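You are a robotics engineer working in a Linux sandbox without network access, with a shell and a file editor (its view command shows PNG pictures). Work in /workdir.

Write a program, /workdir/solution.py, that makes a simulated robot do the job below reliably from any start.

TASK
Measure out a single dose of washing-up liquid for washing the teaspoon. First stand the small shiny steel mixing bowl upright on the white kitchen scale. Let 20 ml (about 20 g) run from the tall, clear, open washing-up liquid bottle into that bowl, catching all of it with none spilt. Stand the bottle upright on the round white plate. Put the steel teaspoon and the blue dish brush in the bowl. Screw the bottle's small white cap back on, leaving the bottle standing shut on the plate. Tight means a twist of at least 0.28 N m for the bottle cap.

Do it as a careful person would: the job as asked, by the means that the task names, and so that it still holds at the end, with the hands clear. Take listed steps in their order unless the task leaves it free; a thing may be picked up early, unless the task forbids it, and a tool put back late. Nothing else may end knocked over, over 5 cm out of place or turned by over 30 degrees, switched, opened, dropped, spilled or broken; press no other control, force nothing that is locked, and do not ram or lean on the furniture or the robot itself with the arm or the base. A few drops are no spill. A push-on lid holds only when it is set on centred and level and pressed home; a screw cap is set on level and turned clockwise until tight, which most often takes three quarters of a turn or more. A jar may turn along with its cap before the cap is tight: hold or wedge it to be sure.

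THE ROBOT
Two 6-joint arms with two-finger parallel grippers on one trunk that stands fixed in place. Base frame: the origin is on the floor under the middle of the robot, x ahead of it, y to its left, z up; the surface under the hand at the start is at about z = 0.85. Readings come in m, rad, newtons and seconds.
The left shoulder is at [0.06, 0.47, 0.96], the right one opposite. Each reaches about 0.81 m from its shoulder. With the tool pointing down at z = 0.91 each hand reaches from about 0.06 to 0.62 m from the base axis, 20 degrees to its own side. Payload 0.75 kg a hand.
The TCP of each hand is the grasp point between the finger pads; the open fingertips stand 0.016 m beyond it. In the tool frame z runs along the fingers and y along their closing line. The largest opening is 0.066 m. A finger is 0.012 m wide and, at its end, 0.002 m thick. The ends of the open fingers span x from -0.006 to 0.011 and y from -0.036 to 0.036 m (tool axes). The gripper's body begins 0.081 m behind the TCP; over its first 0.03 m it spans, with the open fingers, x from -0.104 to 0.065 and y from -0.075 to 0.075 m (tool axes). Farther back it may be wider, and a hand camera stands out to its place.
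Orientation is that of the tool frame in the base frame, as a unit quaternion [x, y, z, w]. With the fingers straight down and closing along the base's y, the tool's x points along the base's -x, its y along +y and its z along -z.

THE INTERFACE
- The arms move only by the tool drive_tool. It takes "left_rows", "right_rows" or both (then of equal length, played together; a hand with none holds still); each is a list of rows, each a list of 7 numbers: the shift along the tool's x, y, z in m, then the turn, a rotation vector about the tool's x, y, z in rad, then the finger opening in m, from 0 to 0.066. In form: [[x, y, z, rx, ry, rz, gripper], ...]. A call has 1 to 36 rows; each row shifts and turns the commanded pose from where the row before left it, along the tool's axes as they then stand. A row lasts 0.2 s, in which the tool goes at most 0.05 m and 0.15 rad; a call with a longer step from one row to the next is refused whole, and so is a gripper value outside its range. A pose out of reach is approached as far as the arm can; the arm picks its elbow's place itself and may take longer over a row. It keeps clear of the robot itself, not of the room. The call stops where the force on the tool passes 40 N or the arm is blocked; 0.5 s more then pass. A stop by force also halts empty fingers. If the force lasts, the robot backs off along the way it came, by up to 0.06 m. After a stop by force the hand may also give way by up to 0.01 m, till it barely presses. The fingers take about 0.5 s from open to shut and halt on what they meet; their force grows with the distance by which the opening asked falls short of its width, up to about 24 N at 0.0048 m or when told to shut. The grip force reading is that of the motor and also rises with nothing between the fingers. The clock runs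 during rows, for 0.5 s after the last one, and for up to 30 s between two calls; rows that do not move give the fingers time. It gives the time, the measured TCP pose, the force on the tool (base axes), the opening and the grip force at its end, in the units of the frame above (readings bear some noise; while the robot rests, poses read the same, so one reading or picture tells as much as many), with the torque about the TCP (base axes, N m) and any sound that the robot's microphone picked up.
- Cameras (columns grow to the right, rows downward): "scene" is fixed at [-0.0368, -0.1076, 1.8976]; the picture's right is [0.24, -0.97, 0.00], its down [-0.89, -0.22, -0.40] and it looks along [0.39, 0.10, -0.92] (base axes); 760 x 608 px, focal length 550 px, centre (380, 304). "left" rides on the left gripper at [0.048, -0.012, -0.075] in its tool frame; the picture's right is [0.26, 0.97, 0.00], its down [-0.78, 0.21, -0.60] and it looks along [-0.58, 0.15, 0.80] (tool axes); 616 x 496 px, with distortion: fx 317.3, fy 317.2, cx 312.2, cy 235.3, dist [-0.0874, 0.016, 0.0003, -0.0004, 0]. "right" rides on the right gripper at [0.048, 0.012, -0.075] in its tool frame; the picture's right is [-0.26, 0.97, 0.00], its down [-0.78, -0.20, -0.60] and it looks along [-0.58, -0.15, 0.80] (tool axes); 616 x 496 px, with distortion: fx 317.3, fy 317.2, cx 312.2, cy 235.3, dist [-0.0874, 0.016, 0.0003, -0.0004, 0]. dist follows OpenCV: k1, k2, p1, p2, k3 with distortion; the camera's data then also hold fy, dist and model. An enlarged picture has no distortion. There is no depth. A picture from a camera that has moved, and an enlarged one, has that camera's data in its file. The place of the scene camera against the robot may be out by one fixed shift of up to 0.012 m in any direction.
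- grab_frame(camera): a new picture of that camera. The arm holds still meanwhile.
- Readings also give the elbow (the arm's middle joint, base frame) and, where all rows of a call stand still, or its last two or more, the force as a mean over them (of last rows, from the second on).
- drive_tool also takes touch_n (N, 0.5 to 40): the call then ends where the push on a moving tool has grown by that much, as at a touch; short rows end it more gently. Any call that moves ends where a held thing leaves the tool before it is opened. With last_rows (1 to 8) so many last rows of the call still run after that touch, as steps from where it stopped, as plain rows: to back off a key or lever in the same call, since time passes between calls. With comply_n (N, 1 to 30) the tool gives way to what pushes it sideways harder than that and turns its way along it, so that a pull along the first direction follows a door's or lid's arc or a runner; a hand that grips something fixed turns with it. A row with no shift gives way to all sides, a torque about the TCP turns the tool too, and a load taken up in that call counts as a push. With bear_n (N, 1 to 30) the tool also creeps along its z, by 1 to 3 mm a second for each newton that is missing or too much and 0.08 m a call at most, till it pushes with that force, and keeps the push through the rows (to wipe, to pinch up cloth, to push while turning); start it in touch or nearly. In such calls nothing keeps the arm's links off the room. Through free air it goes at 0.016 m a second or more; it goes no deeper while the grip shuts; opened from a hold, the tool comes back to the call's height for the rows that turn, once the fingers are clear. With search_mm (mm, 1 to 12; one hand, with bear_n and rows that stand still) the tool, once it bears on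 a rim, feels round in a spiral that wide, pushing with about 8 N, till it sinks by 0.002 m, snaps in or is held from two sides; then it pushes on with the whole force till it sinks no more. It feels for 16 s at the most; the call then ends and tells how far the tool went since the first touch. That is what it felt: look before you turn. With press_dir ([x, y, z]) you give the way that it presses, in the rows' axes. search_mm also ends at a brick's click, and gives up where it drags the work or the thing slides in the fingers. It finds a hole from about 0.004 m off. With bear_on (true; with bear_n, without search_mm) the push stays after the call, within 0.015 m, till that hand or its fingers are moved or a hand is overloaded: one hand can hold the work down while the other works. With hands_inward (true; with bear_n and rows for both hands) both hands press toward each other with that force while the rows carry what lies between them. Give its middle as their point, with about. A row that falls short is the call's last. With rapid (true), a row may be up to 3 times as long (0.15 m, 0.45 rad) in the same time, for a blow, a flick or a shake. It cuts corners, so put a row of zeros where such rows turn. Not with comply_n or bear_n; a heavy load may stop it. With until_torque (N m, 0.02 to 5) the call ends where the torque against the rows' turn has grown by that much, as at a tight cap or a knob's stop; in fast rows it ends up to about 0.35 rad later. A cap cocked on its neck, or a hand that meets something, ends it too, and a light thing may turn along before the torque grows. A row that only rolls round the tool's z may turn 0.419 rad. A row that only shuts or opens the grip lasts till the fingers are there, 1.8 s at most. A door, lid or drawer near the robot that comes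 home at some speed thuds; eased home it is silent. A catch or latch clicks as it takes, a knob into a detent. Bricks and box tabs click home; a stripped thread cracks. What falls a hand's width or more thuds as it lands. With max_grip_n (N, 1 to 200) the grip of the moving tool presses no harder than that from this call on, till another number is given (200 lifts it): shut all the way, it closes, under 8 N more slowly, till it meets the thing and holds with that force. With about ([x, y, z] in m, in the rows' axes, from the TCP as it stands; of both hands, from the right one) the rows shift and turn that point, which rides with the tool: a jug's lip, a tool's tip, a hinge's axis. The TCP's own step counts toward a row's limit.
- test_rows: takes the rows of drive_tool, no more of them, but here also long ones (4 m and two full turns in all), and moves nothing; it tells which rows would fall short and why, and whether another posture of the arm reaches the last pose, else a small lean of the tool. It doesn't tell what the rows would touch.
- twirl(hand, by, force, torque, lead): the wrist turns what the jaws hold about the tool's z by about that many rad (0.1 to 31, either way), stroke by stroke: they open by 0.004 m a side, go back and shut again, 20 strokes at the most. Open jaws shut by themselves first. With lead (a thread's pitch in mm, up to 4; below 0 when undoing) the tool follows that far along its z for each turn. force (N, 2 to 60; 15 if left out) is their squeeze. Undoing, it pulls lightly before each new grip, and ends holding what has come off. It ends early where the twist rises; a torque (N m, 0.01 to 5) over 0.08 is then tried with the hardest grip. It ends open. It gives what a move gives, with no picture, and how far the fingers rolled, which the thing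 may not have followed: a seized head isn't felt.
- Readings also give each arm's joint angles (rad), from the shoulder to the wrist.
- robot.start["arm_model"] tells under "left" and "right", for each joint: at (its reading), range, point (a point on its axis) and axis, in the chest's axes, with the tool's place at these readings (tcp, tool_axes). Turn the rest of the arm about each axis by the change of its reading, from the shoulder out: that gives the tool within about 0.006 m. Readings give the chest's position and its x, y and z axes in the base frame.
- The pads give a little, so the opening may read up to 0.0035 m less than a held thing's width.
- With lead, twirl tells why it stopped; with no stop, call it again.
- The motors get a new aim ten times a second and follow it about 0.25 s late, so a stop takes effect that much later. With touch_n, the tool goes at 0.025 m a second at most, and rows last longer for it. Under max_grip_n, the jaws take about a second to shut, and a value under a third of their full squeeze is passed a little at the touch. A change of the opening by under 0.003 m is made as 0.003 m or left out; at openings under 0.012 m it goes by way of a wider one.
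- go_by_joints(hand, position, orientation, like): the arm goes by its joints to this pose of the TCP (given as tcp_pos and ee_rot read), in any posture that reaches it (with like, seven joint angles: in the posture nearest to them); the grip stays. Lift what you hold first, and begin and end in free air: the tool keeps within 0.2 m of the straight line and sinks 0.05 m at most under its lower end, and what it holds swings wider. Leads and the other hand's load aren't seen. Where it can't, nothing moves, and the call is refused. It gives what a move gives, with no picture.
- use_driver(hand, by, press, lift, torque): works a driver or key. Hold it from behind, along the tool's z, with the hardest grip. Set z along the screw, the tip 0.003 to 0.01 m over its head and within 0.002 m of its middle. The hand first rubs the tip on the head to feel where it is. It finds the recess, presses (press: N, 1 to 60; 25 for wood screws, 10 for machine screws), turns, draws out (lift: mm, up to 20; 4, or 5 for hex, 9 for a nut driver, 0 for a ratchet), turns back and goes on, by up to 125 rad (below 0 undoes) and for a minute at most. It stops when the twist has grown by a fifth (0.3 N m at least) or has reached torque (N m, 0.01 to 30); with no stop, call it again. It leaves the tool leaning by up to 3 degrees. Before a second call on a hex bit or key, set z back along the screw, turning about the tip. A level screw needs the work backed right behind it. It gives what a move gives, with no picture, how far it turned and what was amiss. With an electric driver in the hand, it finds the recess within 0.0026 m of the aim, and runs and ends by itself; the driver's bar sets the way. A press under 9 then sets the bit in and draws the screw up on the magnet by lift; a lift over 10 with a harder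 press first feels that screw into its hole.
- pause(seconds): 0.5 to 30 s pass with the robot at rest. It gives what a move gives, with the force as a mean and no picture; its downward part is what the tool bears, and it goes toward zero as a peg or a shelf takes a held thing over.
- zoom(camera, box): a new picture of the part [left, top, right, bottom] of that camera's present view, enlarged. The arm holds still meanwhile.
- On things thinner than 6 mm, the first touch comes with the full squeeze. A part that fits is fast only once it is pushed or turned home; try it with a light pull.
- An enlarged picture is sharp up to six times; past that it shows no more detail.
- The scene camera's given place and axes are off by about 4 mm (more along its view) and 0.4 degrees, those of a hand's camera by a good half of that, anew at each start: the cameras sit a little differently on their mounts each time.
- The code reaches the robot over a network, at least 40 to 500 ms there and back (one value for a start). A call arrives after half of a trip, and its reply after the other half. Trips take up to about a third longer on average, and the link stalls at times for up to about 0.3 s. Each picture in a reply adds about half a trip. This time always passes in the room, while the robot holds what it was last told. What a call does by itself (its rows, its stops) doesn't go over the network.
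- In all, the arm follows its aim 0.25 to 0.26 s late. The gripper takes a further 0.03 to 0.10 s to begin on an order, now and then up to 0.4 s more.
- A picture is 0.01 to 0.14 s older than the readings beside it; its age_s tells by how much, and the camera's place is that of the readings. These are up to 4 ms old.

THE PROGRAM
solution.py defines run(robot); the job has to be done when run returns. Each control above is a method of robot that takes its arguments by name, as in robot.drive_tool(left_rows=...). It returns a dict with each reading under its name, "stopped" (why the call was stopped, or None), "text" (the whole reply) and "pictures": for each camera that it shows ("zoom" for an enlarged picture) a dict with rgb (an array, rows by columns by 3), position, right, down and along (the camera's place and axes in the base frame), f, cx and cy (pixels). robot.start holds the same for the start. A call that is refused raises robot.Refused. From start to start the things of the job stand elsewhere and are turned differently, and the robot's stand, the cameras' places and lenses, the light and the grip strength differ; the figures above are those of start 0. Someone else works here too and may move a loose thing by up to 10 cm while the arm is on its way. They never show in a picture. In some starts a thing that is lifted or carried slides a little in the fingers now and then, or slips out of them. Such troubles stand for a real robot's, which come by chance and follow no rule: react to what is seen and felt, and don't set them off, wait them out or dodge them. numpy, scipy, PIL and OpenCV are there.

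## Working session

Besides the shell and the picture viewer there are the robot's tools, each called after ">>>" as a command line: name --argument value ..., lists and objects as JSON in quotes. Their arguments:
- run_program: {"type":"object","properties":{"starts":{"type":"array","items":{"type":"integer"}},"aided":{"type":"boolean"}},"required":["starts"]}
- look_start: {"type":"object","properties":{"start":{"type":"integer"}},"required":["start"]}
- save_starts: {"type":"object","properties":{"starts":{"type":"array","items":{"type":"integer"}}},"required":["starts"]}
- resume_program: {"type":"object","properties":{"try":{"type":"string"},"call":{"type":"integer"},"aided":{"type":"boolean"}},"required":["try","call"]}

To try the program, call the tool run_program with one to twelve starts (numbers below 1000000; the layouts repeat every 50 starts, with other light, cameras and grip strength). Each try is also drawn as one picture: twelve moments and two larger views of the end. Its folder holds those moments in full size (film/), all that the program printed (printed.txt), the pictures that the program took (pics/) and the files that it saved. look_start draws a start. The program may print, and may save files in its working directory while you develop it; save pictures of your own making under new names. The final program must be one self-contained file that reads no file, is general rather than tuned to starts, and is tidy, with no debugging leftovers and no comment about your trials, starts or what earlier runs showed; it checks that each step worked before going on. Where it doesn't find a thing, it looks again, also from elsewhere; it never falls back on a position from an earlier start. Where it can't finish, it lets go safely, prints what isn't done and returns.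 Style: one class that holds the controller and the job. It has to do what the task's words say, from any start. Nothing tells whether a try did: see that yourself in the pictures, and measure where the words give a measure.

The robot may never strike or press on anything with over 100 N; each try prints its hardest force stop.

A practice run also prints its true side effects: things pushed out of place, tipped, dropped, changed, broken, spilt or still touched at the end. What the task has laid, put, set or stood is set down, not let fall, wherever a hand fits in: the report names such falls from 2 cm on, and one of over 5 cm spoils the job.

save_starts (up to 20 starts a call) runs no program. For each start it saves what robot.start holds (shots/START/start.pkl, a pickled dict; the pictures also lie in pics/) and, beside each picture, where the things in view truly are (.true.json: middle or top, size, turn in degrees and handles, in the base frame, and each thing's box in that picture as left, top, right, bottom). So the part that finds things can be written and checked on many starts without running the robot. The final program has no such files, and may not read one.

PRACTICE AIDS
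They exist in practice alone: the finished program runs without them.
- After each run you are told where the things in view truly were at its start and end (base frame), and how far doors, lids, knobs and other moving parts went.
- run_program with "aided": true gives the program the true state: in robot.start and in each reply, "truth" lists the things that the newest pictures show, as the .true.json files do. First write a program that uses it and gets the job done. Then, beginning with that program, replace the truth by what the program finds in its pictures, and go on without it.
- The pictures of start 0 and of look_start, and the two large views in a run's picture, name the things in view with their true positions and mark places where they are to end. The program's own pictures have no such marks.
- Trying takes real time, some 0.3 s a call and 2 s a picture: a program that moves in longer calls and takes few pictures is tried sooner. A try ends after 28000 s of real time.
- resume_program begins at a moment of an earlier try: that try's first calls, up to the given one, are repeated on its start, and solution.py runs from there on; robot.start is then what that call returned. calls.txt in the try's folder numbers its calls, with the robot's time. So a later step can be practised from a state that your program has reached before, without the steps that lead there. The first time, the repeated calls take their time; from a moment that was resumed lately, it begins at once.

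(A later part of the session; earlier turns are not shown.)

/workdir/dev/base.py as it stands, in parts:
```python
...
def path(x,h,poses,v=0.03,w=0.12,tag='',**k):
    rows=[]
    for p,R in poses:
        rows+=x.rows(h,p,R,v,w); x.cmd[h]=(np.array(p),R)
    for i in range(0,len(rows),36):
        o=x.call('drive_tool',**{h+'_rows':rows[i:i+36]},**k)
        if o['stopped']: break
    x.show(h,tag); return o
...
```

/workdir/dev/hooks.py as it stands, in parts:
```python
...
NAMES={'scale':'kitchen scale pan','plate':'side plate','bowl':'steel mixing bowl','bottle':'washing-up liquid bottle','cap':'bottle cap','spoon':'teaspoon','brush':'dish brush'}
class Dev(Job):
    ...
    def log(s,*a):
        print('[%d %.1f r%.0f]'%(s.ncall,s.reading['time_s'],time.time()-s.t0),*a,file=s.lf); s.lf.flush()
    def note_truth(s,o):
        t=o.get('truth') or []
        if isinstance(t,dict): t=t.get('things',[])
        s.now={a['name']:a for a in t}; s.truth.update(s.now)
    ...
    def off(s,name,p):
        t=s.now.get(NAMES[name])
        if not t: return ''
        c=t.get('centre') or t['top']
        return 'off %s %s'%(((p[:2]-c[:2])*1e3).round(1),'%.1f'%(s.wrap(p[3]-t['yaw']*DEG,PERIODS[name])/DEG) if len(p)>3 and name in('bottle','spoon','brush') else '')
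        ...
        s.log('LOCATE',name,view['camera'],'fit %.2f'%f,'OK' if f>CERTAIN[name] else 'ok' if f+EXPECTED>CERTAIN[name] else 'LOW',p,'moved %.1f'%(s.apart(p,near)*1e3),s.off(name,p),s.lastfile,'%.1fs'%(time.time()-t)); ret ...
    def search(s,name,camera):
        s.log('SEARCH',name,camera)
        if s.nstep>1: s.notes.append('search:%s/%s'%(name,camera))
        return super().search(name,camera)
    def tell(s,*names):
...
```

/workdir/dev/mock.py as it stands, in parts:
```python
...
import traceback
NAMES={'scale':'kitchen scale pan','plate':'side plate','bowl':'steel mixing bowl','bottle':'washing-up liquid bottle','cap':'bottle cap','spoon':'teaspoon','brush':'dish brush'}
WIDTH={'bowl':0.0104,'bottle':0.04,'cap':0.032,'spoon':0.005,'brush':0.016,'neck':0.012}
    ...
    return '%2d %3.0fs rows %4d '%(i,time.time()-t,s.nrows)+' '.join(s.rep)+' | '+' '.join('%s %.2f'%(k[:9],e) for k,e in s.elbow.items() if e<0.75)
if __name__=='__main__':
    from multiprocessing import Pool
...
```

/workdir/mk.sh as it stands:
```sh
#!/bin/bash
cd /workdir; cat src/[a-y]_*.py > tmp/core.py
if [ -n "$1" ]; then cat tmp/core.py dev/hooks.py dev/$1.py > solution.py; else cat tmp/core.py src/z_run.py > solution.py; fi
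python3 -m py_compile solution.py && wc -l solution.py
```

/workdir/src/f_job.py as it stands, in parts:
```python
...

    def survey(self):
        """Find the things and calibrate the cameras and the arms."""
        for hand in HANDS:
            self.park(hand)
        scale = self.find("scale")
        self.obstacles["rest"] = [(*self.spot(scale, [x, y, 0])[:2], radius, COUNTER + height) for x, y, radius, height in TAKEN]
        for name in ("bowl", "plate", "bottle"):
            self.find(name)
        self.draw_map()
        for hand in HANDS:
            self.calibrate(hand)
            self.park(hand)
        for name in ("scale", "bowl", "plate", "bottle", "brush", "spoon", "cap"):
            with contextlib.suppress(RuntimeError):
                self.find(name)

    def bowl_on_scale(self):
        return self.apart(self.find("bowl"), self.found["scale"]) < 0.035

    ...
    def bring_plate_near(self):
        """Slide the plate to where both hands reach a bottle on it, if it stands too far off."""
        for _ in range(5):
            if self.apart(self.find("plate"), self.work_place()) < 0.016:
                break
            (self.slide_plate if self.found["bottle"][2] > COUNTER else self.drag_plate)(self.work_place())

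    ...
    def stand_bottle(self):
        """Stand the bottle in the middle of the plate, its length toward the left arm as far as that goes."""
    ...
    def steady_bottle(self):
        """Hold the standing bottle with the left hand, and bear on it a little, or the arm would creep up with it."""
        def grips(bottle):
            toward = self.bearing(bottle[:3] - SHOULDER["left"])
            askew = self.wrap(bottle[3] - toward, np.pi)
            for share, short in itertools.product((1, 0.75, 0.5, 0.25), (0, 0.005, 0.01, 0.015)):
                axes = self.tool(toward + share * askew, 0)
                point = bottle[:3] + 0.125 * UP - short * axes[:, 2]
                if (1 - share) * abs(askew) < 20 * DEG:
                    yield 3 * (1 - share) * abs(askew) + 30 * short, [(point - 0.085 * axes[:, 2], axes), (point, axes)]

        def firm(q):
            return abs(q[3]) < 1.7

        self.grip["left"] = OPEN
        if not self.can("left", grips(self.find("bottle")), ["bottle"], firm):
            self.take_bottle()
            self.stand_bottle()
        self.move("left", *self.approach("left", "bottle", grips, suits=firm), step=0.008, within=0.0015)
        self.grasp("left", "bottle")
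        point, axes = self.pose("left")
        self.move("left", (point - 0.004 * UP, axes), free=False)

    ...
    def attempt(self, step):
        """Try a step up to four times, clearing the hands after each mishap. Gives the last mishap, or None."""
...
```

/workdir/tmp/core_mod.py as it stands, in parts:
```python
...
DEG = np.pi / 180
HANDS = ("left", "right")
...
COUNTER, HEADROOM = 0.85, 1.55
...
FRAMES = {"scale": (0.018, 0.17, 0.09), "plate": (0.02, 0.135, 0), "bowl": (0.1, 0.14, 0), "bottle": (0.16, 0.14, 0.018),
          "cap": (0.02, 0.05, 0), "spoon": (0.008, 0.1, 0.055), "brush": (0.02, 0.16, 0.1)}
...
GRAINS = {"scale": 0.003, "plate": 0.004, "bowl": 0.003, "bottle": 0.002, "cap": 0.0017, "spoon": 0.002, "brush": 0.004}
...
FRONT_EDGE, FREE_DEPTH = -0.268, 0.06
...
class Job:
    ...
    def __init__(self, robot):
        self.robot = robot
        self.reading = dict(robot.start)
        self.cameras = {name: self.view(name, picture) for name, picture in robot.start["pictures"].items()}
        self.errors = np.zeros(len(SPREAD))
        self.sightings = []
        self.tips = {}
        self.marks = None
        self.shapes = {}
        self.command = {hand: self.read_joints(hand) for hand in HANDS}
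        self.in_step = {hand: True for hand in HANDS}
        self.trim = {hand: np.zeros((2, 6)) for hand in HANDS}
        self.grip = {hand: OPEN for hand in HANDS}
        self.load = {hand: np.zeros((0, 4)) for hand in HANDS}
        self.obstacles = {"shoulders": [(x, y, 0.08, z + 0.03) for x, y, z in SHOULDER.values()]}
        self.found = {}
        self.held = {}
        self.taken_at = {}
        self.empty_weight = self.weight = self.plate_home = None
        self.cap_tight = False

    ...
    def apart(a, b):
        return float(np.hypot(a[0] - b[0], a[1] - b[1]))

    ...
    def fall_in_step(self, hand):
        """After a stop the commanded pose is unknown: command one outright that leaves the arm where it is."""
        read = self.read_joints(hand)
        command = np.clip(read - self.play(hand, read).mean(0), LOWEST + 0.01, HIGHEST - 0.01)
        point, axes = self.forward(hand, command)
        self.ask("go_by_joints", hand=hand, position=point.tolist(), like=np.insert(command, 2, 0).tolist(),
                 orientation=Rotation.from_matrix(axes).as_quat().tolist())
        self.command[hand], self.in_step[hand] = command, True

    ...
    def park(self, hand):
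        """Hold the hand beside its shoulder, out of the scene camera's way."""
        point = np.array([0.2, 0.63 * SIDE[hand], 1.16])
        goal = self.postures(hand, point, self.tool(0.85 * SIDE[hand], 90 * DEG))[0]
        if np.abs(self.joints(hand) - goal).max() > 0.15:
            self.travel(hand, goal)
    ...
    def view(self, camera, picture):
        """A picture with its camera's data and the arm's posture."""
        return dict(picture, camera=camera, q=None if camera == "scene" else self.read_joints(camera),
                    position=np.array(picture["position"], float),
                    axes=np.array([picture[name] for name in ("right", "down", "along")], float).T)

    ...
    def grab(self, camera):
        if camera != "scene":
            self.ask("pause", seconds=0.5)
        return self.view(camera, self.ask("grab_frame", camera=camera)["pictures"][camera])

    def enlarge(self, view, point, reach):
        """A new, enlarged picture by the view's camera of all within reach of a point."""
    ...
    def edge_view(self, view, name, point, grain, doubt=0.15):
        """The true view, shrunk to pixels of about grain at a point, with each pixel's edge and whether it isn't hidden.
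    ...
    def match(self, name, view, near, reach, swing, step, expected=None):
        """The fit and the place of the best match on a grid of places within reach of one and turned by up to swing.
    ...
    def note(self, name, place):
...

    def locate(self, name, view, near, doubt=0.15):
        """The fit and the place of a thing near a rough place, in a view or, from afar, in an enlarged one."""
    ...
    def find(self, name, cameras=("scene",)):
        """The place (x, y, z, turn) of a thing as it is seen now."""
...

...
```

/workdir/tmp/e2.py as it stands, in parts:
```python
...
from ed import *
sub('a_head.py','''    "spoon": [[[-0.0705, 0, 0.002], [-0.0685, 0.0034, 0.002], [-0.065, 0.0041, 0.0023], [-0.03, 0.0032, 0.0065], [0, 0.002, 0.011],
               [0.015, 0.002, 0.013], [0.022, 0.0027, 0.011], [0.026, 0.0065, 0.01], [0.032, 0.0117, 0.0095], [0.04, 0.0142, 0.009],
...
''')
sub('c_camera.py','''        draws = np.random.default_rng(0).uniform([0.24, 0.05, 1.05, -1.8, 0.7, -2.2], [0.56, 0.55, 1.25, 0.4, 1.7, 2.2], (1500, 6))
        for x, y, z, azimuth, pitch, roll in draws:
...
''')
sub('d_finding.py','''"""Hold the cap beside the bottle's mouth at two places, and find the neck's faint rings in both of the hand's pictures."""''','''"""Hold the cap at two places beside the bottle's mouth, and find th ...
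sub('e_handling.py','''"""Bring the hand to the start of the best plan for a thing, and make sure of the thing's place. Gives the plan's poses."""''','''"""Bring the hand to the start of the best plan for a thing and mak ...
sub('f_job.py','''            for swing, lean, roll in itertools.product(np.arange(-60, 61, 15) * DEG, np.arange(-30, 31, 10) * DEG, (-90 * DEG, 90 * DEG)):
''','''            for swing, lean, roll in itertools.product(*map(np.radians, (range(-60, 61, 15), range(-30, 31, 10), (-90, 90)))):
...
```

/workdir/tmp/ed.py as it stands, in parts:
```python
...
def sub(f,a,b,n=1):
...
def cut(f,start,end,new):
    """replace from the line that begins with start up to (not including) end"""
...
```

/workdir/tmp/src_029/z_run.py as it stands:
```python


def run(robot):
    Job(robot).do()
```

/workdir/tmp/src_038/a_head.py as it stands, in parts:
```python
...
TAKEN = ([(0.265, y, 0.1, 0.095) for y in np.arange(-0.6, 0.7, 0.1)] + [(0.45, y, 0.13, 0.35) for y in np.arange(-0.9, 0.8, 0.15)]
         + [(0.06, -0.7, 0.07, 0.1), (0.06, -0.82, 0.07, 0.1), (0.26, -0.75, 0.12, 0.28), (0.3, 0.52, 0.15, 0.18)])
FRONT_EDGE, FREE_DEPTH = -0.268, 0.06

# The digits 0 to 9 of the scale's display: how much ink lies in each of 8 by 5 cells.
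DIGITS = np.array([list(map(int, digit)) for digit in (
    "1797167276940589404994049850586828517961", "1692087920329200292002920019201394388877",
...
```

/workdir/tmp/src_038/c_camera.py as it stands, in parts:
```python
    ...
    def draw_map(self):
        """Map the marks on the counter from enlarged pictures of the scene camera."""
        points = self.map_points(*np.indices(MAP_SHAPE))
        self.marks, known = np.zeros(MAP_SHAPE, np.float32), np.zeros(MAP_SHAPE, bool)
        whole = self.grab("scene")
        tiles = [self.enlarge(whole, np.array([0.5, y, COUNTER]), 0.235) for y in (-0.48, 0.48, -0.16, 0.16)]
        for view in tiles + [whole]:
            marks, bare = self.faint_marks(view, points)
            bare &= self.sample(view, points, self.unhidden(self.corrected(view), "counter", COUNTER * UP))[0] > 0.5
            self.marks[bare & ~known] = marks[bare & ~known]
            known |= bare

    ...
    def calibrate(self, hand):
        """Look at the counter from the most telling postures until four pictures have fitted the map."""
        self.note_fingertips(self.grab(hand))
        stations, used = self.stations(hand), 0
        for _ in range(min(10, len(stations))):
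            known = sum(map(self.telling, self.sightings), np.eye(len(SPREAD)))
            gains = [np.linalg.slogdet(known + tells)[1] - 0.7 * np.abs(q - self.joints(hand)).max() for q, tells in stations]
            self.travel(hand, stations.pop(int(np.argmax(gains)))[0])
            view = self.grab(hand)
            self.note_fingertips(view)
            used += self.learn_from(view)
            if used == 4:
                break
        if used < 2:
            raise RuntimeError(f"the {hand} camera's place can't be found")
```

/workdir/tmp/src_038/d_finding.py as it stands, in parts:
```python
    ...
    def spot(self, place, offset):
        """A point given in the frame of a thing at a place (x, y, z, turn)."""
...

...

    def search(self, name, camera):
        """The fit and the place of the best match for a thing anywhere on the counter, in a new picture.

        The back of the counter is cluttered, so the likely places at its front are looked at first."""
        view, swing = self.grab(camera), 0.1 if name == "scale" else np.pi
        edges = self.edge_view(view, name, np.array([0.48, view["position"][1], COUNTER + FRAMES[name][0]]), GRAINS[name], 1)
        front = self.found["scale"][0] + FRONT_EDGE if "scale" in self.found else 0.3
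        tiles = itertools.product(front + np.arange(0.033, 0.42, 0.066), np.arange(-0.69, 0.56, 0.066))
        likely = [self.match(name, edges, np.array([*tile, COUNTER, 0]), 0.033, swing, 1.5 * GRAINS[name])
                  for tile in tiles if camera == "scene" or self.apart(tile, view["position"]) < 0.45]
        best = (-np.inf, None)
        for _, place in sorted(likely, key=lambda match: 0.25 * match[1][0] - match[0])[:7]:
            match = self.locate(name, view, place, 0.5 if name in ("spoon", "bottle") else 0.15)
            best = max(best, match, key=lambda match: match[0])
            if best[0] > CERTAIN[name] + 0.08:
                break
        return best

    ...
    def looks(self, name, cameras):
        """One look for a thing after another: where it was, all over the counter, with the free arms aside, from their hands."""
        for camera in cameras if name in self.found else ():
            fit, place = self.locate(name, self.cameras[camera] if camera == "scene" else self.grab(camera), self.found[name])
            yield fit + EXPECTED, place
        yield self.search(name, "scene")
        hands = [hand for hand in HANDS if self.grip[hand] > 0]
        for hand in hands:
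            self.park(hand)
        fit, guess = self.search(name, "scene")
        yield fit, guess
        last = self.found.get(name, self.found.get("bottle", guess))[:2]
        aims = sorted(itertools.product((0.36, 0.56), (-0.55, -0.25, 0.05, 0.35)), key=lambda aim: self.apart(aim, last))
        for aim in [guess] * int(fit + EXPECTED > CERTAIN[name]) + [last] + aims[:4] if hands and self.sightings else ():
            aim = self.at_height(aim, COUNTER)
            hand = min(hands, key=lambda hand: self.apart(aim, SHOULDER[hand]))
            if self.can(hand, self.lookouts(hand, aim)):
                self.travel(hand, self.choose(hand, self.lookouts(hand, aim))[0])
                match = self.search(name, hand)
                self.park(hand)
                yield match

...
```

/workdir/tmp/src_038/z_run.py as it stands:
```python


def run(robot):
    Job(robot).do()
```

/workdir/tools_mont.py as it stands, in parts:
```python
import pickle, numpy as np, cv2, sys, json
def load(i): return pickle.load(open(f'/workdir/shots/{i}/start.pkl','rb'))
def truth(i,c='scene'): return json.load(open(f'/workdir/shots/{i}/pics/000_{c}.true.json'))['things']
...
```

```bash
cd /workdir; cat > tmp/rank.py <<'E'
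from dev.off import *
cv2.setNumThreads(1)
N={'scale':'kitchen scale pan','plate':'side plate','bowl':'steel mixing bowl','bottle':'washing-up liquid bottle','cap':'bottle cap','spoon':'teaspoon','brush':'dish brush'}
ORDER=['scale','bowl','plate','bottle','brush','spoon','cap']
def setup(i,name):
    s=job(i); T={a['name']:a for a in truth(i)}; W={}
    for n,m in N.items():
        if m in T: t=T[m]; W[n]=np.r_[(t.get('centre') or t['top'])[:2],COUNTER,0 if n in('scale','plate','bowl','cap') else t['yaw']*DEG]
    if 'scale' not in W: return None,None
    W['cap']=W['scale']+[0,-0.3,0,0]
    for n in ORDER[:ORDER.index(name)]:
        if n in W: s.note(n,W[n])
    return s,W.get(name)
def likely(s,name,view):
    swing=0.1 if name == "scale" else np.pi
    edges = s.edge_view(view, name, np.array([0.48, view["position"][1], COUNTER + FRAMES[name][0]]), GRAINS[name], 1)
    front = s.found["scale"][0] + FRONT_EDGE if "scale" in s.found else 0.3
    tiles = itertools.product(front + np.arange(0.033, 0.42, 0.066), np.arange(-0.69, 0.56, 0.066))
    L = [s.match(name, edges, np.array([*tile, COUNTER, 0]), 0.033, swing, 1.5 * GRAINS[name]) for tile in tiles]
    return sorted(L, key=lambda match: 0.25 * match[1][0] - match[0])
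def one(a):
    i,name=a; s,p=setup(i,name)
    if p is None: return None
    L=likely(s,name,s.cameras['scene']); d=np.array([s.apart(q,p) for f,q in L]); k=int(np.argmax(d<0.025)) if (d<0.025).any() else 99
    eye=s.cameras['scene']['position']
    return dict(i=i,k=k,fit=L[k][0] if k<99 else 0,L=L,p=p,eye=eye)
if __name__=='__main__':
    from multiprocessing import Pool
    ids=sorted(map(int,os.listdir('/workdir/shots')))
    for name in sys.argv[1:]:
        with Pool(2) as P_: R=[r for r in P_.map(one,[(i,name) for i in ids]) if r]
        pickle.dump(R,open('/workdir/tmp/rank_%s.pkl'%name,'wb'))
        print(name,len(R),np.bincount([min(r['k'],8) for r in R]),[(r['i'],r['k'],round(float(r['fit']),2),round(float(np.hypot(*(r['eye'][:2]-r['p'][:2]))),2)) for r in R if r['k']>1],flush=True)
E
timeout 575 ./py tmp/rank.py bottle cap
```

```text
bottle 160 [152   5   1   0   0   1   0   0   1] [(81, 2, 0.38, 0.01), (130, 25, 0.25, 0.01), (178, 5, 0.32, 0.06)]
cap 160 [157   0   0   0   0   1   0   0   2] [(67, 99, 0.0, 0.63), (88, 102, 0.0, 0.68), (130, 5, 0.25, 0.14)]
```

```bash
cd /workdir; cat > tmp/a.py <<'E'
from dev.off import *
R=P('/workdir/tmp/rank_bottle.pkl')
R.sort(key=lambda r:r['fit'])
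print([(r['i'],r['k'],round(float(r['fit']),2),round(float(np.hypot(*(r['eye'][:2]-r['p'][:2]))),2)) for r in R[:22]])
E=np.array([r['eye'] for r in R]); print(np.percentile(E,[0,5,25,50,75,95,100],axis=0))
d=np.array([np.hypot(*(r['eye'][:2]-r['p'][:2])) for r in R]); print([(R[k]['i'],round(float(d[k]),2),round(float(R[k]['fit']),2)) for k in np.argsort(d)[:14]])
E
./py tmp/a.py; cat dev/x13.py
```

```text
[(130, 25, 0.25, 0.01), (178, 5, 0.32, 0.06), (161, 1, 0.36, 0.17), (11, 1, 0.36, 0.12), (150, 0, 0.38, 0.03), (81, 2, 0.38, 0.01), (120, 0, 0.39, 0.05), (77, 0, 0.39, 0.03), (35, 0, 0.39, 0.03), (128, 1, 0.4, 0.03), (188, 0, 0.4, 0.06), (123, 0, 0.4, 0.06), (25, 0, 0.4, 0.03), (31, 0, 0.4, 0.04), (114, 0, 0.4, 0.11), (127, 0, 0.41, 0.03), (181, 0, 0.41, 0.07), (176, 0, 0.42, 0.01), (135, 0, 0.42, 0.05), (131, 1, 0.42, 0.16), (59, 0, 0.42, 0.02), (103, 0, 0.42, 0.01)]
[[-0.0621 -0.3614  1.895 ]
 [ 0.0187 -0.2467  1.9053]
 [ 0.3303 -0.1083  1.9465]
 [ 0.4653 -0.0416  1.9741]
 [ 0.5721  0.0277  2.0323]
 [ 0.6663  0.1974  2.3182]
 [ 0.8124  0.3757  2.3365]]
[(4, 0.0, 0.5), (81, 0.01, 0.38), (176, 0.01, 0.42), (132, 0.01, 0.48), (130, 0.01, 0.25), (57, 0.01, 0.51), (103, 0.01, 0.42), (105, 0.02, 0.44), (13, 0.02, 0.5), (59, 0.02, 0.42), (28, 0.02, 0.47), (112, 0.02, 0.49), (173, 0.02, 0.46), (9, 0.02, 0.51)]
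class Probe(Dev):
    def watch_scale(self):
        def stations():
            for side in (38, 25, 50, 10):
                toward = self.found["scale"][3] - side * DEG
                point = self.spot(self.found["scale"], DISPLAY) - 0.18 * self.heading(toward) + 0.15 * UP
                yield 0.01 * abs(side - 38), [(point, self.tool(toward, 68 * DEG))]
        self.grip["left"] = OPEN
        self.travel("left", self.choose("left", stations())[0])
        return self.grab("left")
    def shot(s,view,tag,tilt,gained):
        from PIL import Image
        p,R=s.pose('right'); _,off,turn=s.held['right']; base=p+R@off; up=R@turn[:,2]; mouth=base+BOTTLE_HEIGHT*up
        v=s.enlarge(view,mouth-0.06*up,0.075)
        r,c=np.mgrid[-30:70,-25:215]*0.0006
        P=mouth-c[...,None]*up-r[...,None]*UP
        im=s.sample(s.corrected(v),P)[0].copy(); t=(s.now.get(NAMES['bottle']) or {})
        cv2.putText(im,'%s %.1f %s +%d'%(tag,tilt/DEG,t.get('tilt'),gained),(2,96),0,0.42,(255,255,0),1)
        s.k=getattr(s,'k',0)+1; Image.fromarray(im).save('my_%02d_%s.png'%(s.k,tag))
        s.log('DIP',tag,'%.2f'%(tilt/DEG),'gained',gained,'rest %.2f'%((s.level-s.joints('right')[5])/DEG),'true',t.get('tilt'),t.get('foot_top_z'),'gap',s.gap('right'))
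    def dips(self,view,tag,tilt,back,gain,weight,goal,running):
        while weight < goal and tilt < 117 * DEG:
            dip, rest = (np.r_[self.joints("right")[:5], self.level - angle] for angle in (tilt, tilt - back * DEG))
            self.follow("right", self.sweep(self.joints("right"), dip, 0.09) + [dip] * 2 + [rest] * 4, free=False)
            gained = self.weigh(view, None if running else weight) - weight
            if running or gained: self.shot(view,tag,tilt,gained)
            weight += gained
            flow = max(gained, 0) + (3 if gained > 0 and not running else 0)
            wanted = np.clip((goal - weight) / 2.2, 1, 3.5)
            last=tilt
            tilt += DEG * (gain * (wanted ** 0.67 - flow ** 0.67) + 0.04 * gained)
            running |= gained > 0
        return last,weight
    def pour(self, view, tilt):
        self.level, weight = self.joints("right")[5] + tilt, self.weigh(view)
        tilt,weight=self.dips(view,'A',tilt+12*DEG,7,0.6,weight,weight+20,False)
        tilt,weight=self.dips(view,'B',tilt-1.0*DEG,4,0.5,weight,weight+20,True)
        tilt-=3.5*DEG; goal=weight+15; run=False
        for k in range(14):
            self.follow("right",[np.r_[self.joints("right")[:5], self.level - tilt]],free=False) if k==0 else self.ask('drive_tool',right_rows=[[0,0,0,0,0,-step*DEG,0]])
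            self.ask('pause',seconds=1)
            gained=self.weigh(view)-weight; weight+=gained; self.shot(view,'C',tilt,gained); run|=gained>0
            step=0.2 if run else 0.5; tilt+=step*DEG
            if weight>=goal: break
        self.in_step['right']=False
    def do(s):
        for step in (s.survey,s.stand_bowl,s.prepare,s.dose,s.stand_bottle): s.attempt(step)
        from PIL import Image
        Image.fromarray(s.enlarge(s.cameras['scene'],s.found['bowl'][:3]+[0.03,-0.15,0],0.17)['rgb']).save('end.png')
        print('g',s.weight,' '.join(s.notes)[:200])
def run(robot):
    from PIL import Image
    s=Probe(robot,'029_start128/state_prepare'); s.nstep=1; s.skip=0
    D=pickle.load(open('/workdir/runs/029_start128/v148_left.pkl','rb')); s.held,s.load,s.grip,s.found=D['held'],D['load'],D['grip'],D['found']
    s.in_step['right']=False; s.ask('pause',seconds=0.5); s.level=96.26*DEG; v=s.grab('left'); w=173
    t,w=s.dips(v,'B',94.2*DEG,4,0.5,w,w+20,False)
    Image.fromarray(s.ask('zoom',camera='left',box=[100,200,460,490])['pictures']['zoom']['rgb']).save('endB.png')
    t,w=s.dips(v,'A',t+1.5*DEG,7,0.6,w,w+20,True)
    Image.fromarray(s.ask('zoom',camera='left',box=[100,200,460,490])['pictures']['zoom']['rgb']).save('endA.png')
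```

```bash
cd /workdir; cat > dev/x14.py <<'E'
class Probe(Dev):
    def do(s):
        s.note_truth(s.robot.start)
        for h in HANDS: s.park(h)
        for n in ('scale','bowl','plate'): s.find(n)
        whole=s.grab('scene'); t=s.truth[NAMES['bottle']]
        for y in (-0.48,-0.16,0.16,0.48): s.enlarge(whole,np.array([0.5,y,COUNTER]),0.235)
        f,p=s.locate('bottle',whole,np.r_[t['centre'][:2],COUNTER,0],0.5)
        print('%.2f'%f,s.off('bottle',p),s.lastfile)
def run(robot):
    Probe(robot).do()
E
./mk.sh x14
```

```text
1791 solution.py
```

>>> run_program --starts '[130,178,161,150,81,120]' --aided true

```text
start 130: the program ran to its end; ended at 13 s after 14 calls; force stops 0; side effects: none; picture: runs/043_start130/film.png
truly, at the start (base frame, m): steel mixing bowl middle [0.51, 0.38, 0.9], turned -90.0 degrees; kitchen scale pan top [0.568, 0.17, 0.868], turned -90.0 degrees; washing-up liquid bottle middle [0.562, 0.009, 0.997], turned -107.0 degrees; side plate middle [0.392, -0.187, 0.86], turned -175.0 degrees; teaspoon middle [0.425, 0.022, 0.857], turned -158.0 degrees; dish brush middle [0.356, 0.364, 0.87], turned 85.0 degrees; wire brush middle [0.595, 0.519, 0.87], turned -86.0 degrees; faceted glass middle [0.62, -0.51, 0.895], turned -90.0 degrees
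truly, at the end (base frame, m): steel mixing bowl middle [0.51, 0.38, 0.9], turned -90.0 degrees; kitchen scale pan top [0.568, 0.17, 0.868], turned -90.0 degrees; washing-up liquid bottle middle [0.562, 0.009, 0.997], turned -107.0 degrees; side plate middle [0.392, -0.187, 0.86], turned -175.0 degrees; teaspoon middle [0.425, 0.022, 0.857], turned -158.0 degrees; dish brush middle [0.356, 0.364, 0.87], turned 85.0 degrees
0.62 off [-18.7 -17.3] 1.2 v014_scene.pkl

start 178: the program ran to its end; ended at 12 s after 14 calls; force stops 0; side effects: none; picture: runs/043_start178/film.png
truly, at the start (base frame, m): steel mixing bowl middle [0.51, 0.38, 0.9], turned -90.0 degrees; kitchen scale pan top [0.568, 0.17, 0.868], turned -90.0 degrees; washing-up liquid bottle middle [0.559, 0.023, 0.997], turned 129.0 degrees; side plate middle [0.389, -0.246, 0.86], turned -153.0 degrees; teaspoon middle [0.358, 0.054, 0.857], turned -68.0 degrees; dish brush middle [0.334, 0.266, 0.87], turned 107.0 degrees; wire brush middle [0.595, 0.519, 0.87], turned -86.0 degrees; faceted glass middle [0.62, -0.51, 0.895], turned -90.0 degrees
truly, at the end (base frame, m): steel mixing bowl middle [0.51, 0.38, 0.9], turned -90.0 degrees; kitchen scale pan top [0.568, 0.17, 0.868], turned -90.0 degrees; washing-up liquid bottle middle [0.559, 0.023, 0.997], turned 129.0 degrees; side plate middle [0.389, -0.246, 0.86], turned -153.0 degrees; teaspoon middle [0.358, 0.054, 0.857], turned -68.0 degrees; dish brush middle [0.334, 0.266, 0.87], turned 107.0 degrees
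0.56 off [ 5.3 -9.6] 1.0 v014_scene.pkl

start 161: the program ran to its end; ended at 11 s after 14 calls; force stops 0; side effects: none; picture: runs/043_start161/film.png
truly, at the start (base frame, m): steel mixing bowl middle [0.56, 0.28, 0.9], turned -90.0 degrees; kitchen scale pan top [0.618, 0.07, 0.868], turned -90.0 degrees; washing-up liquid bottle middle [0.604, -0.078, 0.997], turned 73.0 degrees; side plate middle [0.484, -0.256, 0.86], turned -1.0 degrees; teaspoon middle [0.424, -0.035, 0.857], turned 57.0 degrees; dish brush middle [0.389, 0.192, 0.87], turned -95.0 degrees
truly, at the end (base frame, m): steel mixing bowl middle [0.56, 0.28, 0.9], turned -90.0 degrees; kitchen scale pan top [0.618, 0.07, 0.868], turned -90.0 degrees; washing-up liquid bottle middle [0.604, -0.078, 0.997], turned 73.0 degrees; side plate middle [0.484, -0.256, 0.86], turned -1.0 degrees; teaspoon middle [0.424, -0.035, 0.857], turned 57.0 degrees; dish brush middle [0.389, 0.192, 0.87], turned -95.0 degrees
0.55 off [  1.  -13.2] -0.1 v014_scene.pkl

start 150: the program ran to its end; ended at 9 s after 14 calls; force stops 0; side effects: none; picture: runs/043_start150/film.png
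truly, at the start (base frame, m): steel mixing bowl middle [0.46, 0.33, 0.9], turned -90.0 degrees; kitchen scale pan top [0.518, 0.12, 0.868], turned -90.0 degrees; washing-up liquid bottle middle [0.504, -0.043, 0.997], turned 121.0 degrees; side plate middle [0.339, -0.263, 0.86], turned -160.0 degrees; teaspoon middle [0.298, 0.05, 0.857], turned -102.0 degrees; dish brush middle [0.276, 0.31, 0.87], turned 80.0 degrees; wire brush middle [0.545, 0.469, 0.87], turned -86.0 degrees; faceted glass middle [0.57, -0.56, 0.895], turned -90.0 degrees; faceted glass middle [0.58, -0.68, 0.895], turned -90.0 degrees
truly, at the end (base frame, m): steel mixing bowl middle [0.46, 0.33, 0.9], turned -90.0 degrees; kitchen scale pan top [0.518, 0.12, 0.868], turned -90.0 degrees; washing-up liquid bottle middle [0.504, -0.043, 0.997], turned 121.0 degrees; side plate middle [0.339, -0.263, 0.86], turned -160.0 degrees; teaspoon middle [0.298, 0.05, 0.857], turned -102.0 degrees; dish brush middle [0.276, 0.31, 0.87], turned 80.0 degrees
0.54 off [ 5. -7.] 4.6 v014_scene.pkl

start 81: the program ran to its end; ended at 14 s after 14 calls; force stops 0; side effects: none; picture: runs/043_start81/film.png
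truly, at the start (base frame, m): steel mixing bowl middle [0.51, 0.33, 0.9], turned -90.0 degrees; kitchen scale pan top [0.568, 0.12, 0.868], turned -90.0 degrees; washing-up liquid bottle middle [0.608, -0.044, 0.997], turned 37.0 degrees; side plate middle [0.399, -0.171, 0.86], turned 16.0 degrees; teaspoon middle [0.345, 0.079, 0.857], turned 153.0 degrees; dish brush middle [0.368, 0.37, 0.87], turned -90.0 degrees; wire brush middle [0.595, 0.469, 0.87], turned -86.0 degrees; faceted glass middle [0.62, -0.56, 0.895], turned -90.0 degrees
truly, at the end (base frame, m): steel mixing bowl middle [0.51, 0.33, 0.9], turned -90.0 degrees; kitchen scale pan top [0.568, 0.12, 0.868], turned -90.0 degrees; washing-up liquid bottle middle [0.608, -0.044, 0.997], turned 37.0 degrees; side plate middle [0.399, -0.171, 0.86], turned 16.0 degrees; teaspoon middle [0.345, 0.079, 0.857], turned 153.0 degrees; dish brush middle [0.368, 0.37, 0.87], turned -90.0 degrees
0.65 off [ 1.2 -7.7] 1.5 v014_scene.pkl

start 120: the program ran to its end; ended at 9 s after 14 calls; force stops 0; side effects: none; picture: runs/043_start120/film.png
truly, at the start (base frame, m): steel mixing bowl middle [0.46, 0.33, 0.9], turned -90.0 degrees; kitchen scale pan top [0.518, 0.12, 0.868], turned -90.0 degrees; washing-up liquid bottle middle [0.425, -0.069, 0.997], turned 136.0 degrees; side plate middle [0.338, -0.247, 0.86], turned 1.0 degrees; teaspoon middle [0.291, 0.045, 0.857], turned -57.0 degrees; dish brush middle [0.288, 0.28, 0.87], turned -79.0 degrees; wire brush middle [0.545, 0.469, 0.87], turned -86.0 degrees; faceted glass middle [0.57, -0.56, 0.895], turned -90.0 degrees; faceted glass middle [0.58, -0.68, 0.895], turned -90.0 degrees
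truly, at the end (base frame, m): steel mixing bowl middle [0.46, 0.33, 0.9], turned -90.0 degrees; kitchen scale pan top [0.518, 0.12, 0.868], turned -90.0 degrees; washing-up liquid bottle middle [0.425, -0.069, 0.997], turned 136.0 degrees; side plate middle [0.338, -0.247, 0.86], turned 1.0 degrees; teaspoon middle [0.291, 0.045, 0.857], turned -57.0 degrees; dish brush middle [0.288, 0.28, 0.87], turned -79.0 degrees
0.38 off [  1.  -17.8] -10.3 v014_scene.pkl
```

```bash
cd /workdir; cat > tmp/a.py <<'E'
from dev.off import *
cv2.setNumThreads(1)
def one(d):
    s=job(0); out=[]
    D=P(d+'/v014_scene.pkl'); s.found=D['found']; s.obstacles=D['obstacles']; s.reading.update(D['reading']); s.errors=D['errors']
    t=D['all']['washing-up liquid bottle']; p=np.r_[t['centre'][:2],COUNTER,0]
    for label,files,grain in (('whole',[9],0.002),('tiles',[10,11,12,13],0.002),('tiles',[10,11,12,13],0.0014),('tiles',[10,11,12,13],0.001)):
        L=[]; t0=time.time()
        for k in files:
            view=P(d+'/v%03d_scene.pkl'%k)['view']; name='bottle'
            edges = s.edge_view(view, name, np.array([0.48, view["position"][1], COUNTER + FRAMES[name][0]]), grain, 1)
            front = s.found["scale"][0] + FRONT_EDGE
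            tiles = [t for t in itertools.product(front + np.arange(0.033, 0.42, 0.066), np.arange(-0.69, 0.56, 0.066)) if len(files)==1 or abs(t[1]-(-0.48,-0.16,0.16,0.48)[k-10])<0.16]
            L += [s.match(name, edges, np.array([*tile, COUNTER, 0]), 0.033, np.pi, 1.5 * grain) for tile in tiles]
        L.sort(key=lambda match: 0.25 * match[1][0] - match[0])
        dd=np.array([s.apart(q,p) for f,q in L]); k=int(np.argmax(dd<0.032)); w=int(np.argmax(dd>0.05))
        free=[m for m in L if all(s.apart(m[1],s.found[n])>r for n,r in (('bowl',.11),('plate',.11),('scale',.09)))]
        k2=int(np.argmax(np.array([s.apart(q,p) for f,q in free])<0.032))
        out.append('%s %.1f: rank %d/%d %.2f false %.2f %.0fs'%(label,grain*1e3,k,k2,L[k][0],L[w][0],time.time()-t0))
    return d[-8:]+' '+' | '.join(out)
if __name__=='__main__':
    from multiprocessing import Pool
    with Pool(2) as p: print('\n'.join(p.map(one,sorted(glob.glob('/workdir/runs/043_start*')))))
E
./py tmp/a.py
```

```text
start120 whole 2.0: rank 1/0 0.36 false 0.41 2s | tiles 2.0: rank 2/0 0.38 false 0.46 2s | tiles 1.4: rank 0/0 0.49 false 0.38 5s | tiles 1.0: rank 0/0 0.52 false 0.32 17s
start130 whole 2.0: rank 0/0 0.47 false 0.38 2s | tiles 2.0: rank 0/0 0.46 false 0.37 2s | tiles 1.4: rank 0/0 0.55 false 0.35 4s | tiles 1.0: rank 0/0 0.56 false 0.33 14s
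start150 whole 2.0: rank 0/0 0.39 false 0.32 2s | tiles 2.0: rank 0/0 0.42 false 0.38 2s | tiles 1.4: rank 0/0 0.48 false 0.34 5s | tiles 1.0: rank 0/0 0.52 false 0.33 15s
start161 whole 2.0: rank 1/1 0.35 false 0.37 2s | tiles 2.0: rank 0/0 0.35 false 0.32 2s | tiles 1.4: rank 0/0 0.42 false 0.34 5s | tiles 1.0: rank 0/0 0.49 false 0.35 17s
start178 whole 2.0: rank 9/2 0.30 false 0.39 2s | tiles 2.0: rank 10/3 0.29 false 0.39 2s | tiles 1.4: rank 1/0 0.40 false 0.40 4s | tiles 1.0: rank 0/0 0.47 false 0.37 16s
_start81 whole 2.0: rank 0/0 0.42 false 0.35 2s | tiles 2.0: rank 0/0 0.44 false 0.34 2s | tiles 1.4: rank 0/0 0.51 false 0.31 4s | tiles 1.0: rank 0/0 0.53 false 0.33 15s
```

```bash
cd /workdir; cat > tmp/e1.py <<'E'
import sys; sys.path.insert(0,'/workdir/tmp')
from ed import *
cut('d_finding.py','    def search(self, name, camera):','        best = (-np.inf, None)','''    def search(self, name, camera, strip=None):
        """The fit and the place of the best match for a thing on the counter, in a new picture or an enlarged strip of it.

        The back of the counter is cluttered, so the likely places at its front are looked at first."""
        view, swing = self.grab(camera), 0.1 if name == "scale" else np.pi
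        middle, reach = (view["position"][1], 1 if camera == "scene" else 0.4) if strip is None else (strip, 0.17)
        centre = np.array([0.5, middle, COUNTER + FRAMES[name][0]])
        part, grain = (view, GRAINS[name]) if strip is None else (self.enlarge(view, centre, 0.235), 0.6 * GRAINS[name])
        edges = self.edge_view(part, name, centre, grain, 1)
        front = self.found["scale"][0] + FRONT_EDGE if "scale" in self.found else 0.3
        tiles = itertools.product(front + np.arange(0.033, 0.42, 0.066), np.arange(-0.69, 0.56, 0.066))
        likely = [self.match(name, edges, np.array([x, y, COUNTER, 0]), 0.033, swing, 1.5 * grain)
                  for x, y in tiles if abs(y - middle) < reach]
''')
sub('d_finding.py','''        last = self.found.get(name, self.found.get("bottle", guess))[:2]
''','''        last = self.found.get(name, self.found.get("bottle", guess))[:2]
        for strip in sorted(STRIPS, key=lambda y: abs(y - last[1])):
            yield self.search(name, "scene", strip)
''')
sub('d_finding.py','"""One look for a thing after another: where it was, all over the counter, with the free arms aside, from their hands."""',
 '"""One look for a thing after another: where it was, everywhere, with the free arms aside, closer, from their hands."""')
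sub('c_camera.py','for y in (-0.48, 0.48, -0.16, 0.16)]','for y in STRIPS]')
sub('a_head.py','''FRONT_EDGE, FREE_DEPTH = -0.268, 0.06
''','''FRONT_EDGE, FREE_DEPTH = -0.268, 0.06
# One post that covers the whole counter and all on it, and the middles (y) of the strips in which it is seen enlarged.
WHOLE_COUNTER, STRIPS = (5.25, 0, 5, COUNTER + 0.3), (-0.48, 0.48, -0.16, 0.16)
''')
cut('f_job.py','    def survey(self):','    def bowl_on_scale','''    def find_large_things(self):
        """Find what the arms have to keep clear of. Until then they keep above all of it."""
        self.obstacles["rest"] = [WHOLE_COUNTER]
        scale, *_ = map(self.find, ("scale", "bowl", "plate", "bottle"))
        self.obstacles["rest"] = [(*self.spot(scale, [x, y, 0])[:2], radius, COUNTER + height) for x, y, radius, height in TAKEN]

    def survey(self):
        """Find the things and calibrate the cameras and the arms; first of all, if the hands have to help in looking."""
        for hand in HANDS:
            self.park(hand)
        try:
            self.find_large_things()
        except RuntimeError:
            self.calibrate_all()
            self.find_large_things()
        self.calibrate_all()
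        self.find_large_things()
        for name in ("brush", "spoon", "cap"):
            with contextlib.suppress(RuntimeError):
                self.find(name)

''')
sub('c_camera.py','''            raise RuntimeError(f"the {hand} camera's place can't be found")
''','''            raise RuntimeError(f"the {hand} camera's place can't be found")

    def calibrate_all(self):
        self.draw_map()
        for hand in HANDS:
            self.calibrate(hand)
            self.park(hand)
''')
sub('f_job.py','''            self.stand_bottle()
            self.bring_plate_near()
''','''            self.stand_bottle()
            self.attempt(self.bring_plate_near)
''')
E
./py tmp/e1.py; sed -i 's/def search(s,name,camera):/def search(s,name,camera,strip=None):/; s/s.log(.SEARCH.,name,camera)/s.log("SEARCH",name,camera,strip)/; s/return super().search(name,camera)/return super().search(name,camera,strip)/' dev/hooks.py; grep -n "def search" -A4 dev/hooks.py
cat > tmp/a.py <<'E'
import glob,re,numpy as np,collections
F=collections.defaultdict(list); T=collections.defaultdict(list)
for f in sorted(glob.glob('/workdir/runs/0[2-4]*_start*/log.txt')):
    if f.split('/')[-2]<'024': continue
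    for l in open(f):
        m=re.search(r'LOCATE (\w+) (\w+) fit (\S+) (\w+) .*? moved \S+ (?:off \[\s*(\S+)\s+(\S+?)\s*\])?',l)
        if m and m[5]:
            d=np.hypot(float(m[5]),float(m[6])); (F if d>45 else T)[m[1],m[2]=='scene'].append(float(m[3]))
for k in sorted(T): print(k,len(T[k]),np.percentile(T[k],[0,1,5,50]).round(2),'false',len(F[k]),np.sort(F[k])[-6:])
E
./py tmp/a.py
```

```text
58:    def search(s,name,camera,strip=None):
59-        s.log("SEARCH",name,camera,strip)
60-        if s.nstep>1: s.notes.append('search:%s/%s'%(name,camera))
61-        return super().search(name,camera,strip)
62-    def tell(s,*names):
('bottle', True) 740 [0.3  0.39 0.46 0.61] false 83 [0.33 0.34 0.34 0.34 0.4  0.4 ]
('bowl', False) 71 [0.46 0.48 0.5  0.55] false 7 [-0.    0.01  0.01  0.02  0.05  0.09]
('bowl', True) 572 [0.34 0.48 0.55 0.74] false 15 [0.16 0.18 0.18 0.19 0.2  0.2 ]
('brush', False) 65 [0.45 0.54 0.65 0.85] false 3 [0.   0.15 0.16]
('brush', True) 161 [0.18 0.2  0.22 0.74] false 22 [0.22 0.23 0.34 0.34 0.34 0.42]
('cap', False) 199 [0.56 0.59 0.64 0.74] false 0 []
('cap', True) 51 [0.57 0.6  0.62 0.68] false 0 []
('plate', False) 109 [0.43 0.44 0.48 0.71] false 6 [-0.04 -0.    0.03  0.04  0.04  0.14]
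('plate', True) 709 [0.28 0.58 0.66 0.85] false 9 [0.05 0.06 0.06 0.06 0.09 0.12]
('scale', True) 219 [0.42 0.49 0.65 0.87] false 0 []
('spoon', False) 76 [0.24 0.28 0.38 0.51] false 0 []
('spoon', True) 150 [0.08 0.16 0.51 0.64] false 42 [0.39 0.39 0.4  0.42 0.43 0.43]
```

```bash
cd /workdir; cat > tmp/e1.py <<'E'
import sys; sys.path.insert(0,'/workdir/tmp')
from ed import *
sub('d_finding.py','1 if camera == "scene" else 0.4)','np.inf if camera == "scene" else 0.4)')
E
./py tmp/e1.py; cat > dev/x15.py <<'E'
class Probe(Dev):
    def search(s,name,camera,strip=None):
        if name==s.blind and camera=='scene': s.log('BLIND',name); return 0,np.array([0.4,0.45,COUNTER,0])
        return super().search(name,camera,strip)
    def do(s):
        s.note_truth(s.robot.start); b=s.truth[NAMES['bottle']]['centre']
        s.blind={0.023:None,-0.082:'bottle',-0.098:'bottle',-0.192:'scale',-0.086:'plate'}[round(b[1],3)]
        print(s.blind,s.attempt(s.survey),{n:s.off(n,p) for n,p in s.found.items() if n in('bottle','plate')},len(s.sightings),' '.join(s.notes)[:200])
def run(robot):
    Probe(robot).do()
E
./mk.sh x15
```

```text
1808 solution.py
```

>>> run_program --starts '[178,153,165,168,171]' --aided true

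```text
start 178: the program ran to its end; ended at 110 s after 72 calls; force stops 0; side effects: none; picture: runs/044_start178/film.png
truly, at the start (base frame, m): steel mixing bowl middle [0.51, 0.38, 0.9], turned -90.0 degrees; kitchen scale pan top [0.568, 0.17, 0.868], turned -90.0 degrees; washing-up liquid bottle middle [0.559, 0.023, 0.997], turned 129.0 degrees; side plate middle [0.389, -0.246, 0.86], turned -153.0 degrees; teaspoon middle [0.358, 0.054, 0.857], turned -68.0 degrees; dish brush middle [0.334, 0.266, 0.87], turned 107.0 degrees; wire brush middle [0.595, 0.519, 0.87], turned -86.0 degrees; faceted glass middle [0.62, -0.51, 0.895], turned -90.0 degrees
truly, at the end (base frame, m): steel mixing bowl middle [0.51, 0.38, 0.9], turned -90.0 degrees; kitchen scale pan top [0.568, 0.17, 0.868], turned -90.0 degrees; washing-up liquid bottle middle [0.559, 0.023, 0.997], turned 129.0 degrees; side plate middle [0.389, -0.246, 0.86], turned -153.0 degrees; teaspoon middle [0.358, 0.054, 0.857], turned -68.0 degrees; dish brush middle [0.334, 0.266, 0.87], turned 107.0 degrees
truly, parts that move: kitchen scale tare button slides from 0 (shut) to 2 (open) mm: -0 at the start, -0 to -0 on the way, -0 at the end; left hot plate heat dial turns from 210 (shut) to 0 (open) degrees: 210 at the start, 210 to 210 on the way, 210 at the end; kettle switch turns from 0 (shut) to 14 (open) degrees: 0 at the start, 0 to 0 on the way, 0 at the end; right hot plate heat dial turns from 210 (shut) to 0 (open) degrees: 210 at the start, 210 to 210 on the way, 210 at the end
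None None {'plate': 'off [-4.6  1.2] ', 'bottle': 'off [-4.9  3.5] 1.8'} 8

start 153: the program ran to its end; ended at 230 s after 122 calls; force stops 0; side effects: none; picture: runs/044_start153/film.png
truly, at the start (base frame, m): steel mixing bowl middle [0.51, 0.28, 0.9], turned -90.0 degrees; kitchen scale pan top [0.568, 0.07, 0.868], turned -90.0 degrees; washing-up liquid bottle middle [0.477, -0.082, 0.997], turned -17.0 degrees; side plate middle [0.389, -0.347, 0.86], turned 33.0 degrees; teaspoon middle [0.348, -0.08, 0.857], turned 149.0 degrees; dish brush middle [0.35, 0.23, 0.87], turned -90.0 degrees; wire brush middle [0.595, 0.419, 0.87], turned -86.0 degrees; faceted glass middle [0.62, -0.61, 0.895], turned -90.0 degrees
truly, at the end (base frame, m): steel mixing bowl middle [0.51, 0.28, 0.9], turned -90.0 degrees; kitchen scale pan top [0.568, 0.07, 0.868], turned -90.0 degrees; washing-up liquid bottle middle [0.477, -0.082, 0.997], turned -17.0 degrees; side plate middle [0.389, -0.347, 0.86], turned 33.0 degrees; teaspoon middle [0.348, -0.08, 0.857], turned 149.0 degrees; dish brush middle [0.35, 0.23, 0.87], turned -90.0 degrees
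truly, parts that move: kitchen scale tare button slides from 0 (shut) to 2 (open) mm: -0 at the start, -0 to -0 on the way, -0 at the end; right hot plate heat dial turns from 210 (shut) to 0 (open) degrees: 210 at the start, 210 to 210 on the way, 210 at the end; kettle lid turns from 0 (shut) to 82 (open) degrees: -0 at the start, -0 to -0 on the way, -0 at the end; left hot plate heat dial turns from 210 (shut) to 0 (open) degrees: 210 at the start, 210 to 210 on the way, 210 at the end
bottle None {'plate': 'off [-0.4  1.2] ', 'bottle': 'off [-0.8  2.4] 2.7'} 16

start 165: the program ran to its end; ended at 266 s after 122 calls; force stops 0; side effects: none; picture: runs/044_start165/film.png
truly, at the start (base frame, m): steel mixing bowl middle [0.51, 0.28, 0.9], turned -90.0 degrees; kitchen scale pan top [0.568, 0.07, 0.868], turned -90.0 degrees; washing-up liquid bottle middle [0.609, -0.098, 0.997], turned -106.0 degrees; side plate middle [0.388, -0.315, 0.86], turned 14.0 degrees; teaspoon middle [0.394, -0.086, 0.857], turned -26.0 degrees; dish brush middle [0.359, 0.349, 0.87], turned 87.0 degrees; wire brush middle [0.595, 0.419, 0.87], turned -86.0 degrees; faceted glass middle [0.62, -0.61, 0.895], turned -90.0 degrees
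truly, at the end (base frame, m): steel mixing bowl middle [0.51, 0.28, 0.9], turned -90.0 degrees; kitchen scale pan top [0.568, 0.07, 0.868], turned -90.0 degrees; washing-up liquid bottle middle [0.609, -0.098, 0.997], turned -106.0 degrees; side plate middle [0.388, -0.315, 0.86], turned 14.0 degrees; teaspoon middle [0.394, -0.086, 0.857], turned -26.0 degrees; dish brush middle [0.359, 0.349, 0.87], turned 87.0 degrees
truly, parts that move: kitchen scale tare button slides from 0 (shut) to 2 (open) mm: -0 at the start, -0 to -0 on the way, -0 at the end; right hot plate heat dial turns from 210 (shut) to 0 (open) degrees: 210 at the start, 210 to 210 on the way, 210 at the end; kettle lid turns from 0 (shut) to 82 (open) degrees: -0 at the start, -0 to -0 on the way, -0 at the end; left hot plate heat dial turns from 210 (shut) to 0 (open) degrees: 210 at the start, 210 to 210 on the way, 210 at the end
bottle None {'plate': 'off [-2.4 -0.1] ', 'bottle': 'off [-2.6  1.6] 0.3'} 16

start 168: the program ran to its end; ended at 200 s after 115 calls; force stops 0; side effects: none; picture: runs/044_start168/film.png
truly, at the start (base frame, m): steel mixing bowl middle [0.51, 0.23, 0.9], turned -90.0 degrees; kitchen scale pan top [0.568, 0.02, 0.868], turned -90.0 degrees; washing-up liquid bottle middle [0.557, -0.192, 0.997], turned 83.0 degrees; side plate middle [0.422, -0.459, 0.86], turned 72.0 degrees; teaspoon middle [0.347, -0.107, 0.857], turned 134.0 degrees; dish brush middle [0.35, 0.18, 0.87], turned -90.0 degrees; wire brush middle [0.595, 0.369, 0.87], turned -86.0 degrees; bottle cap middle [0.57, -0.28, 0.872], turned -90.0 degrees
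truly, at the end (base frame, m): steel mixing bowl middle [0.51, 0.23, 0.9], turned -90.0 degrees; kitchen scale pan top [0.568, 0.02, 0.868], turned -90.0 degrees; washing-up liquid bottle middle [0.557, -0.192, 0.997], turned 83.0 degrees; side plate middle [0.422, -0.459, 0.86], turned 72.0 degrees; teaspoon middle [0.347, -0.107, 0.857], turned 134.0 degrees; dish brush middle [0.35, 0.18, 0.87], turned -90.0 degrees
truly, parts that move: kitchen scale tare button slides from 0 (shut) to 2 (open) mm: -0 at the start, -0 to -0 on the way, -0 at the end; left hot plate heat dial turns from 210 (shut) to 0 (open) degrees: 210 at the start, 210 to 210 on the way, 210 at the end; right hot plate heat dial turns from 210 (shut) to 0 (open) degrees: 210 at the start, 210 to 210 on the way, 210 at the end
scale None {'plate': 'off [ 0.1 -4.7] ', 'bottle': 'off [ 1.9 -6. ] -0.1'} 16

start 171: the program ran to its end; ended at 824 s after 468 calls; force stops 0; side effects: none; picture: runs/044_start171/film.png
truly, at the start (base frame, m): steel mixing bowl middle [0.51, 0.28, 0.9], turned -90.0 degrees; kitchen scale pan top [0.568, 0.07, 0.868], turned -90.0 degrees; washing-up liquid bottle middle [0.457, -0.086, 0.997], turned 128.0 degrees; side plate middle [0.372, -0.278, 0.86], turned -99.0 degrees; teaspoon middle [0.35, -0.014, 0.857], turned 59.0 degrees; dish brush middle [0.331, 0.202, 0.87], turned -94.0 degrees; wire brush middle [0.595, 0.419, 0.87], turned -86.0 degrees; faceted glass middle [0.62, -0.61, 0.895], turned -90.0 degrees
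truly, at the end (base frame, m): steel mixing bowl middle [0.51, 0.28, 0.9], turned -90.0 degrees; kitchen scale pan top [0.568, 0.07, 0.868], turned -90.0 degrees; washing-up liquid bottle middle [0.457, -0.086, 0.997], turned 128.0 degrees; side plate middle [0.372, -0.278, 0.86], turned -99.0 degrees; teaspoon middle [0.35, -0.014, 0.857], turned 59.0 degrees; dish brush middle [0.331, 0.202, 0.87], turned -94.0 degrees
truly, parts that move: left hot plate heat dial turns from 210 (shut) to 0 (open) degrees: 210 at the start, 210 to 210 on the way, 210 at the end; right hot plate heat dial turns from 210 (shut) to 0 (open) degrees: 210 at the start, 210 to 210 on the way, 210 at the end; kitchen scale tare button slides from 0 (shut) to 2 (open) mm: -0 at the start, -0 to -0 on the way, -0 at the end
plate the plate isn't to be seen {} 32 survey@87:the plate isn't to be seen survey@214:the plate isn't to be seen survey@341:the plate isn't to be seen survey@468:the plate isn't to be seen
```

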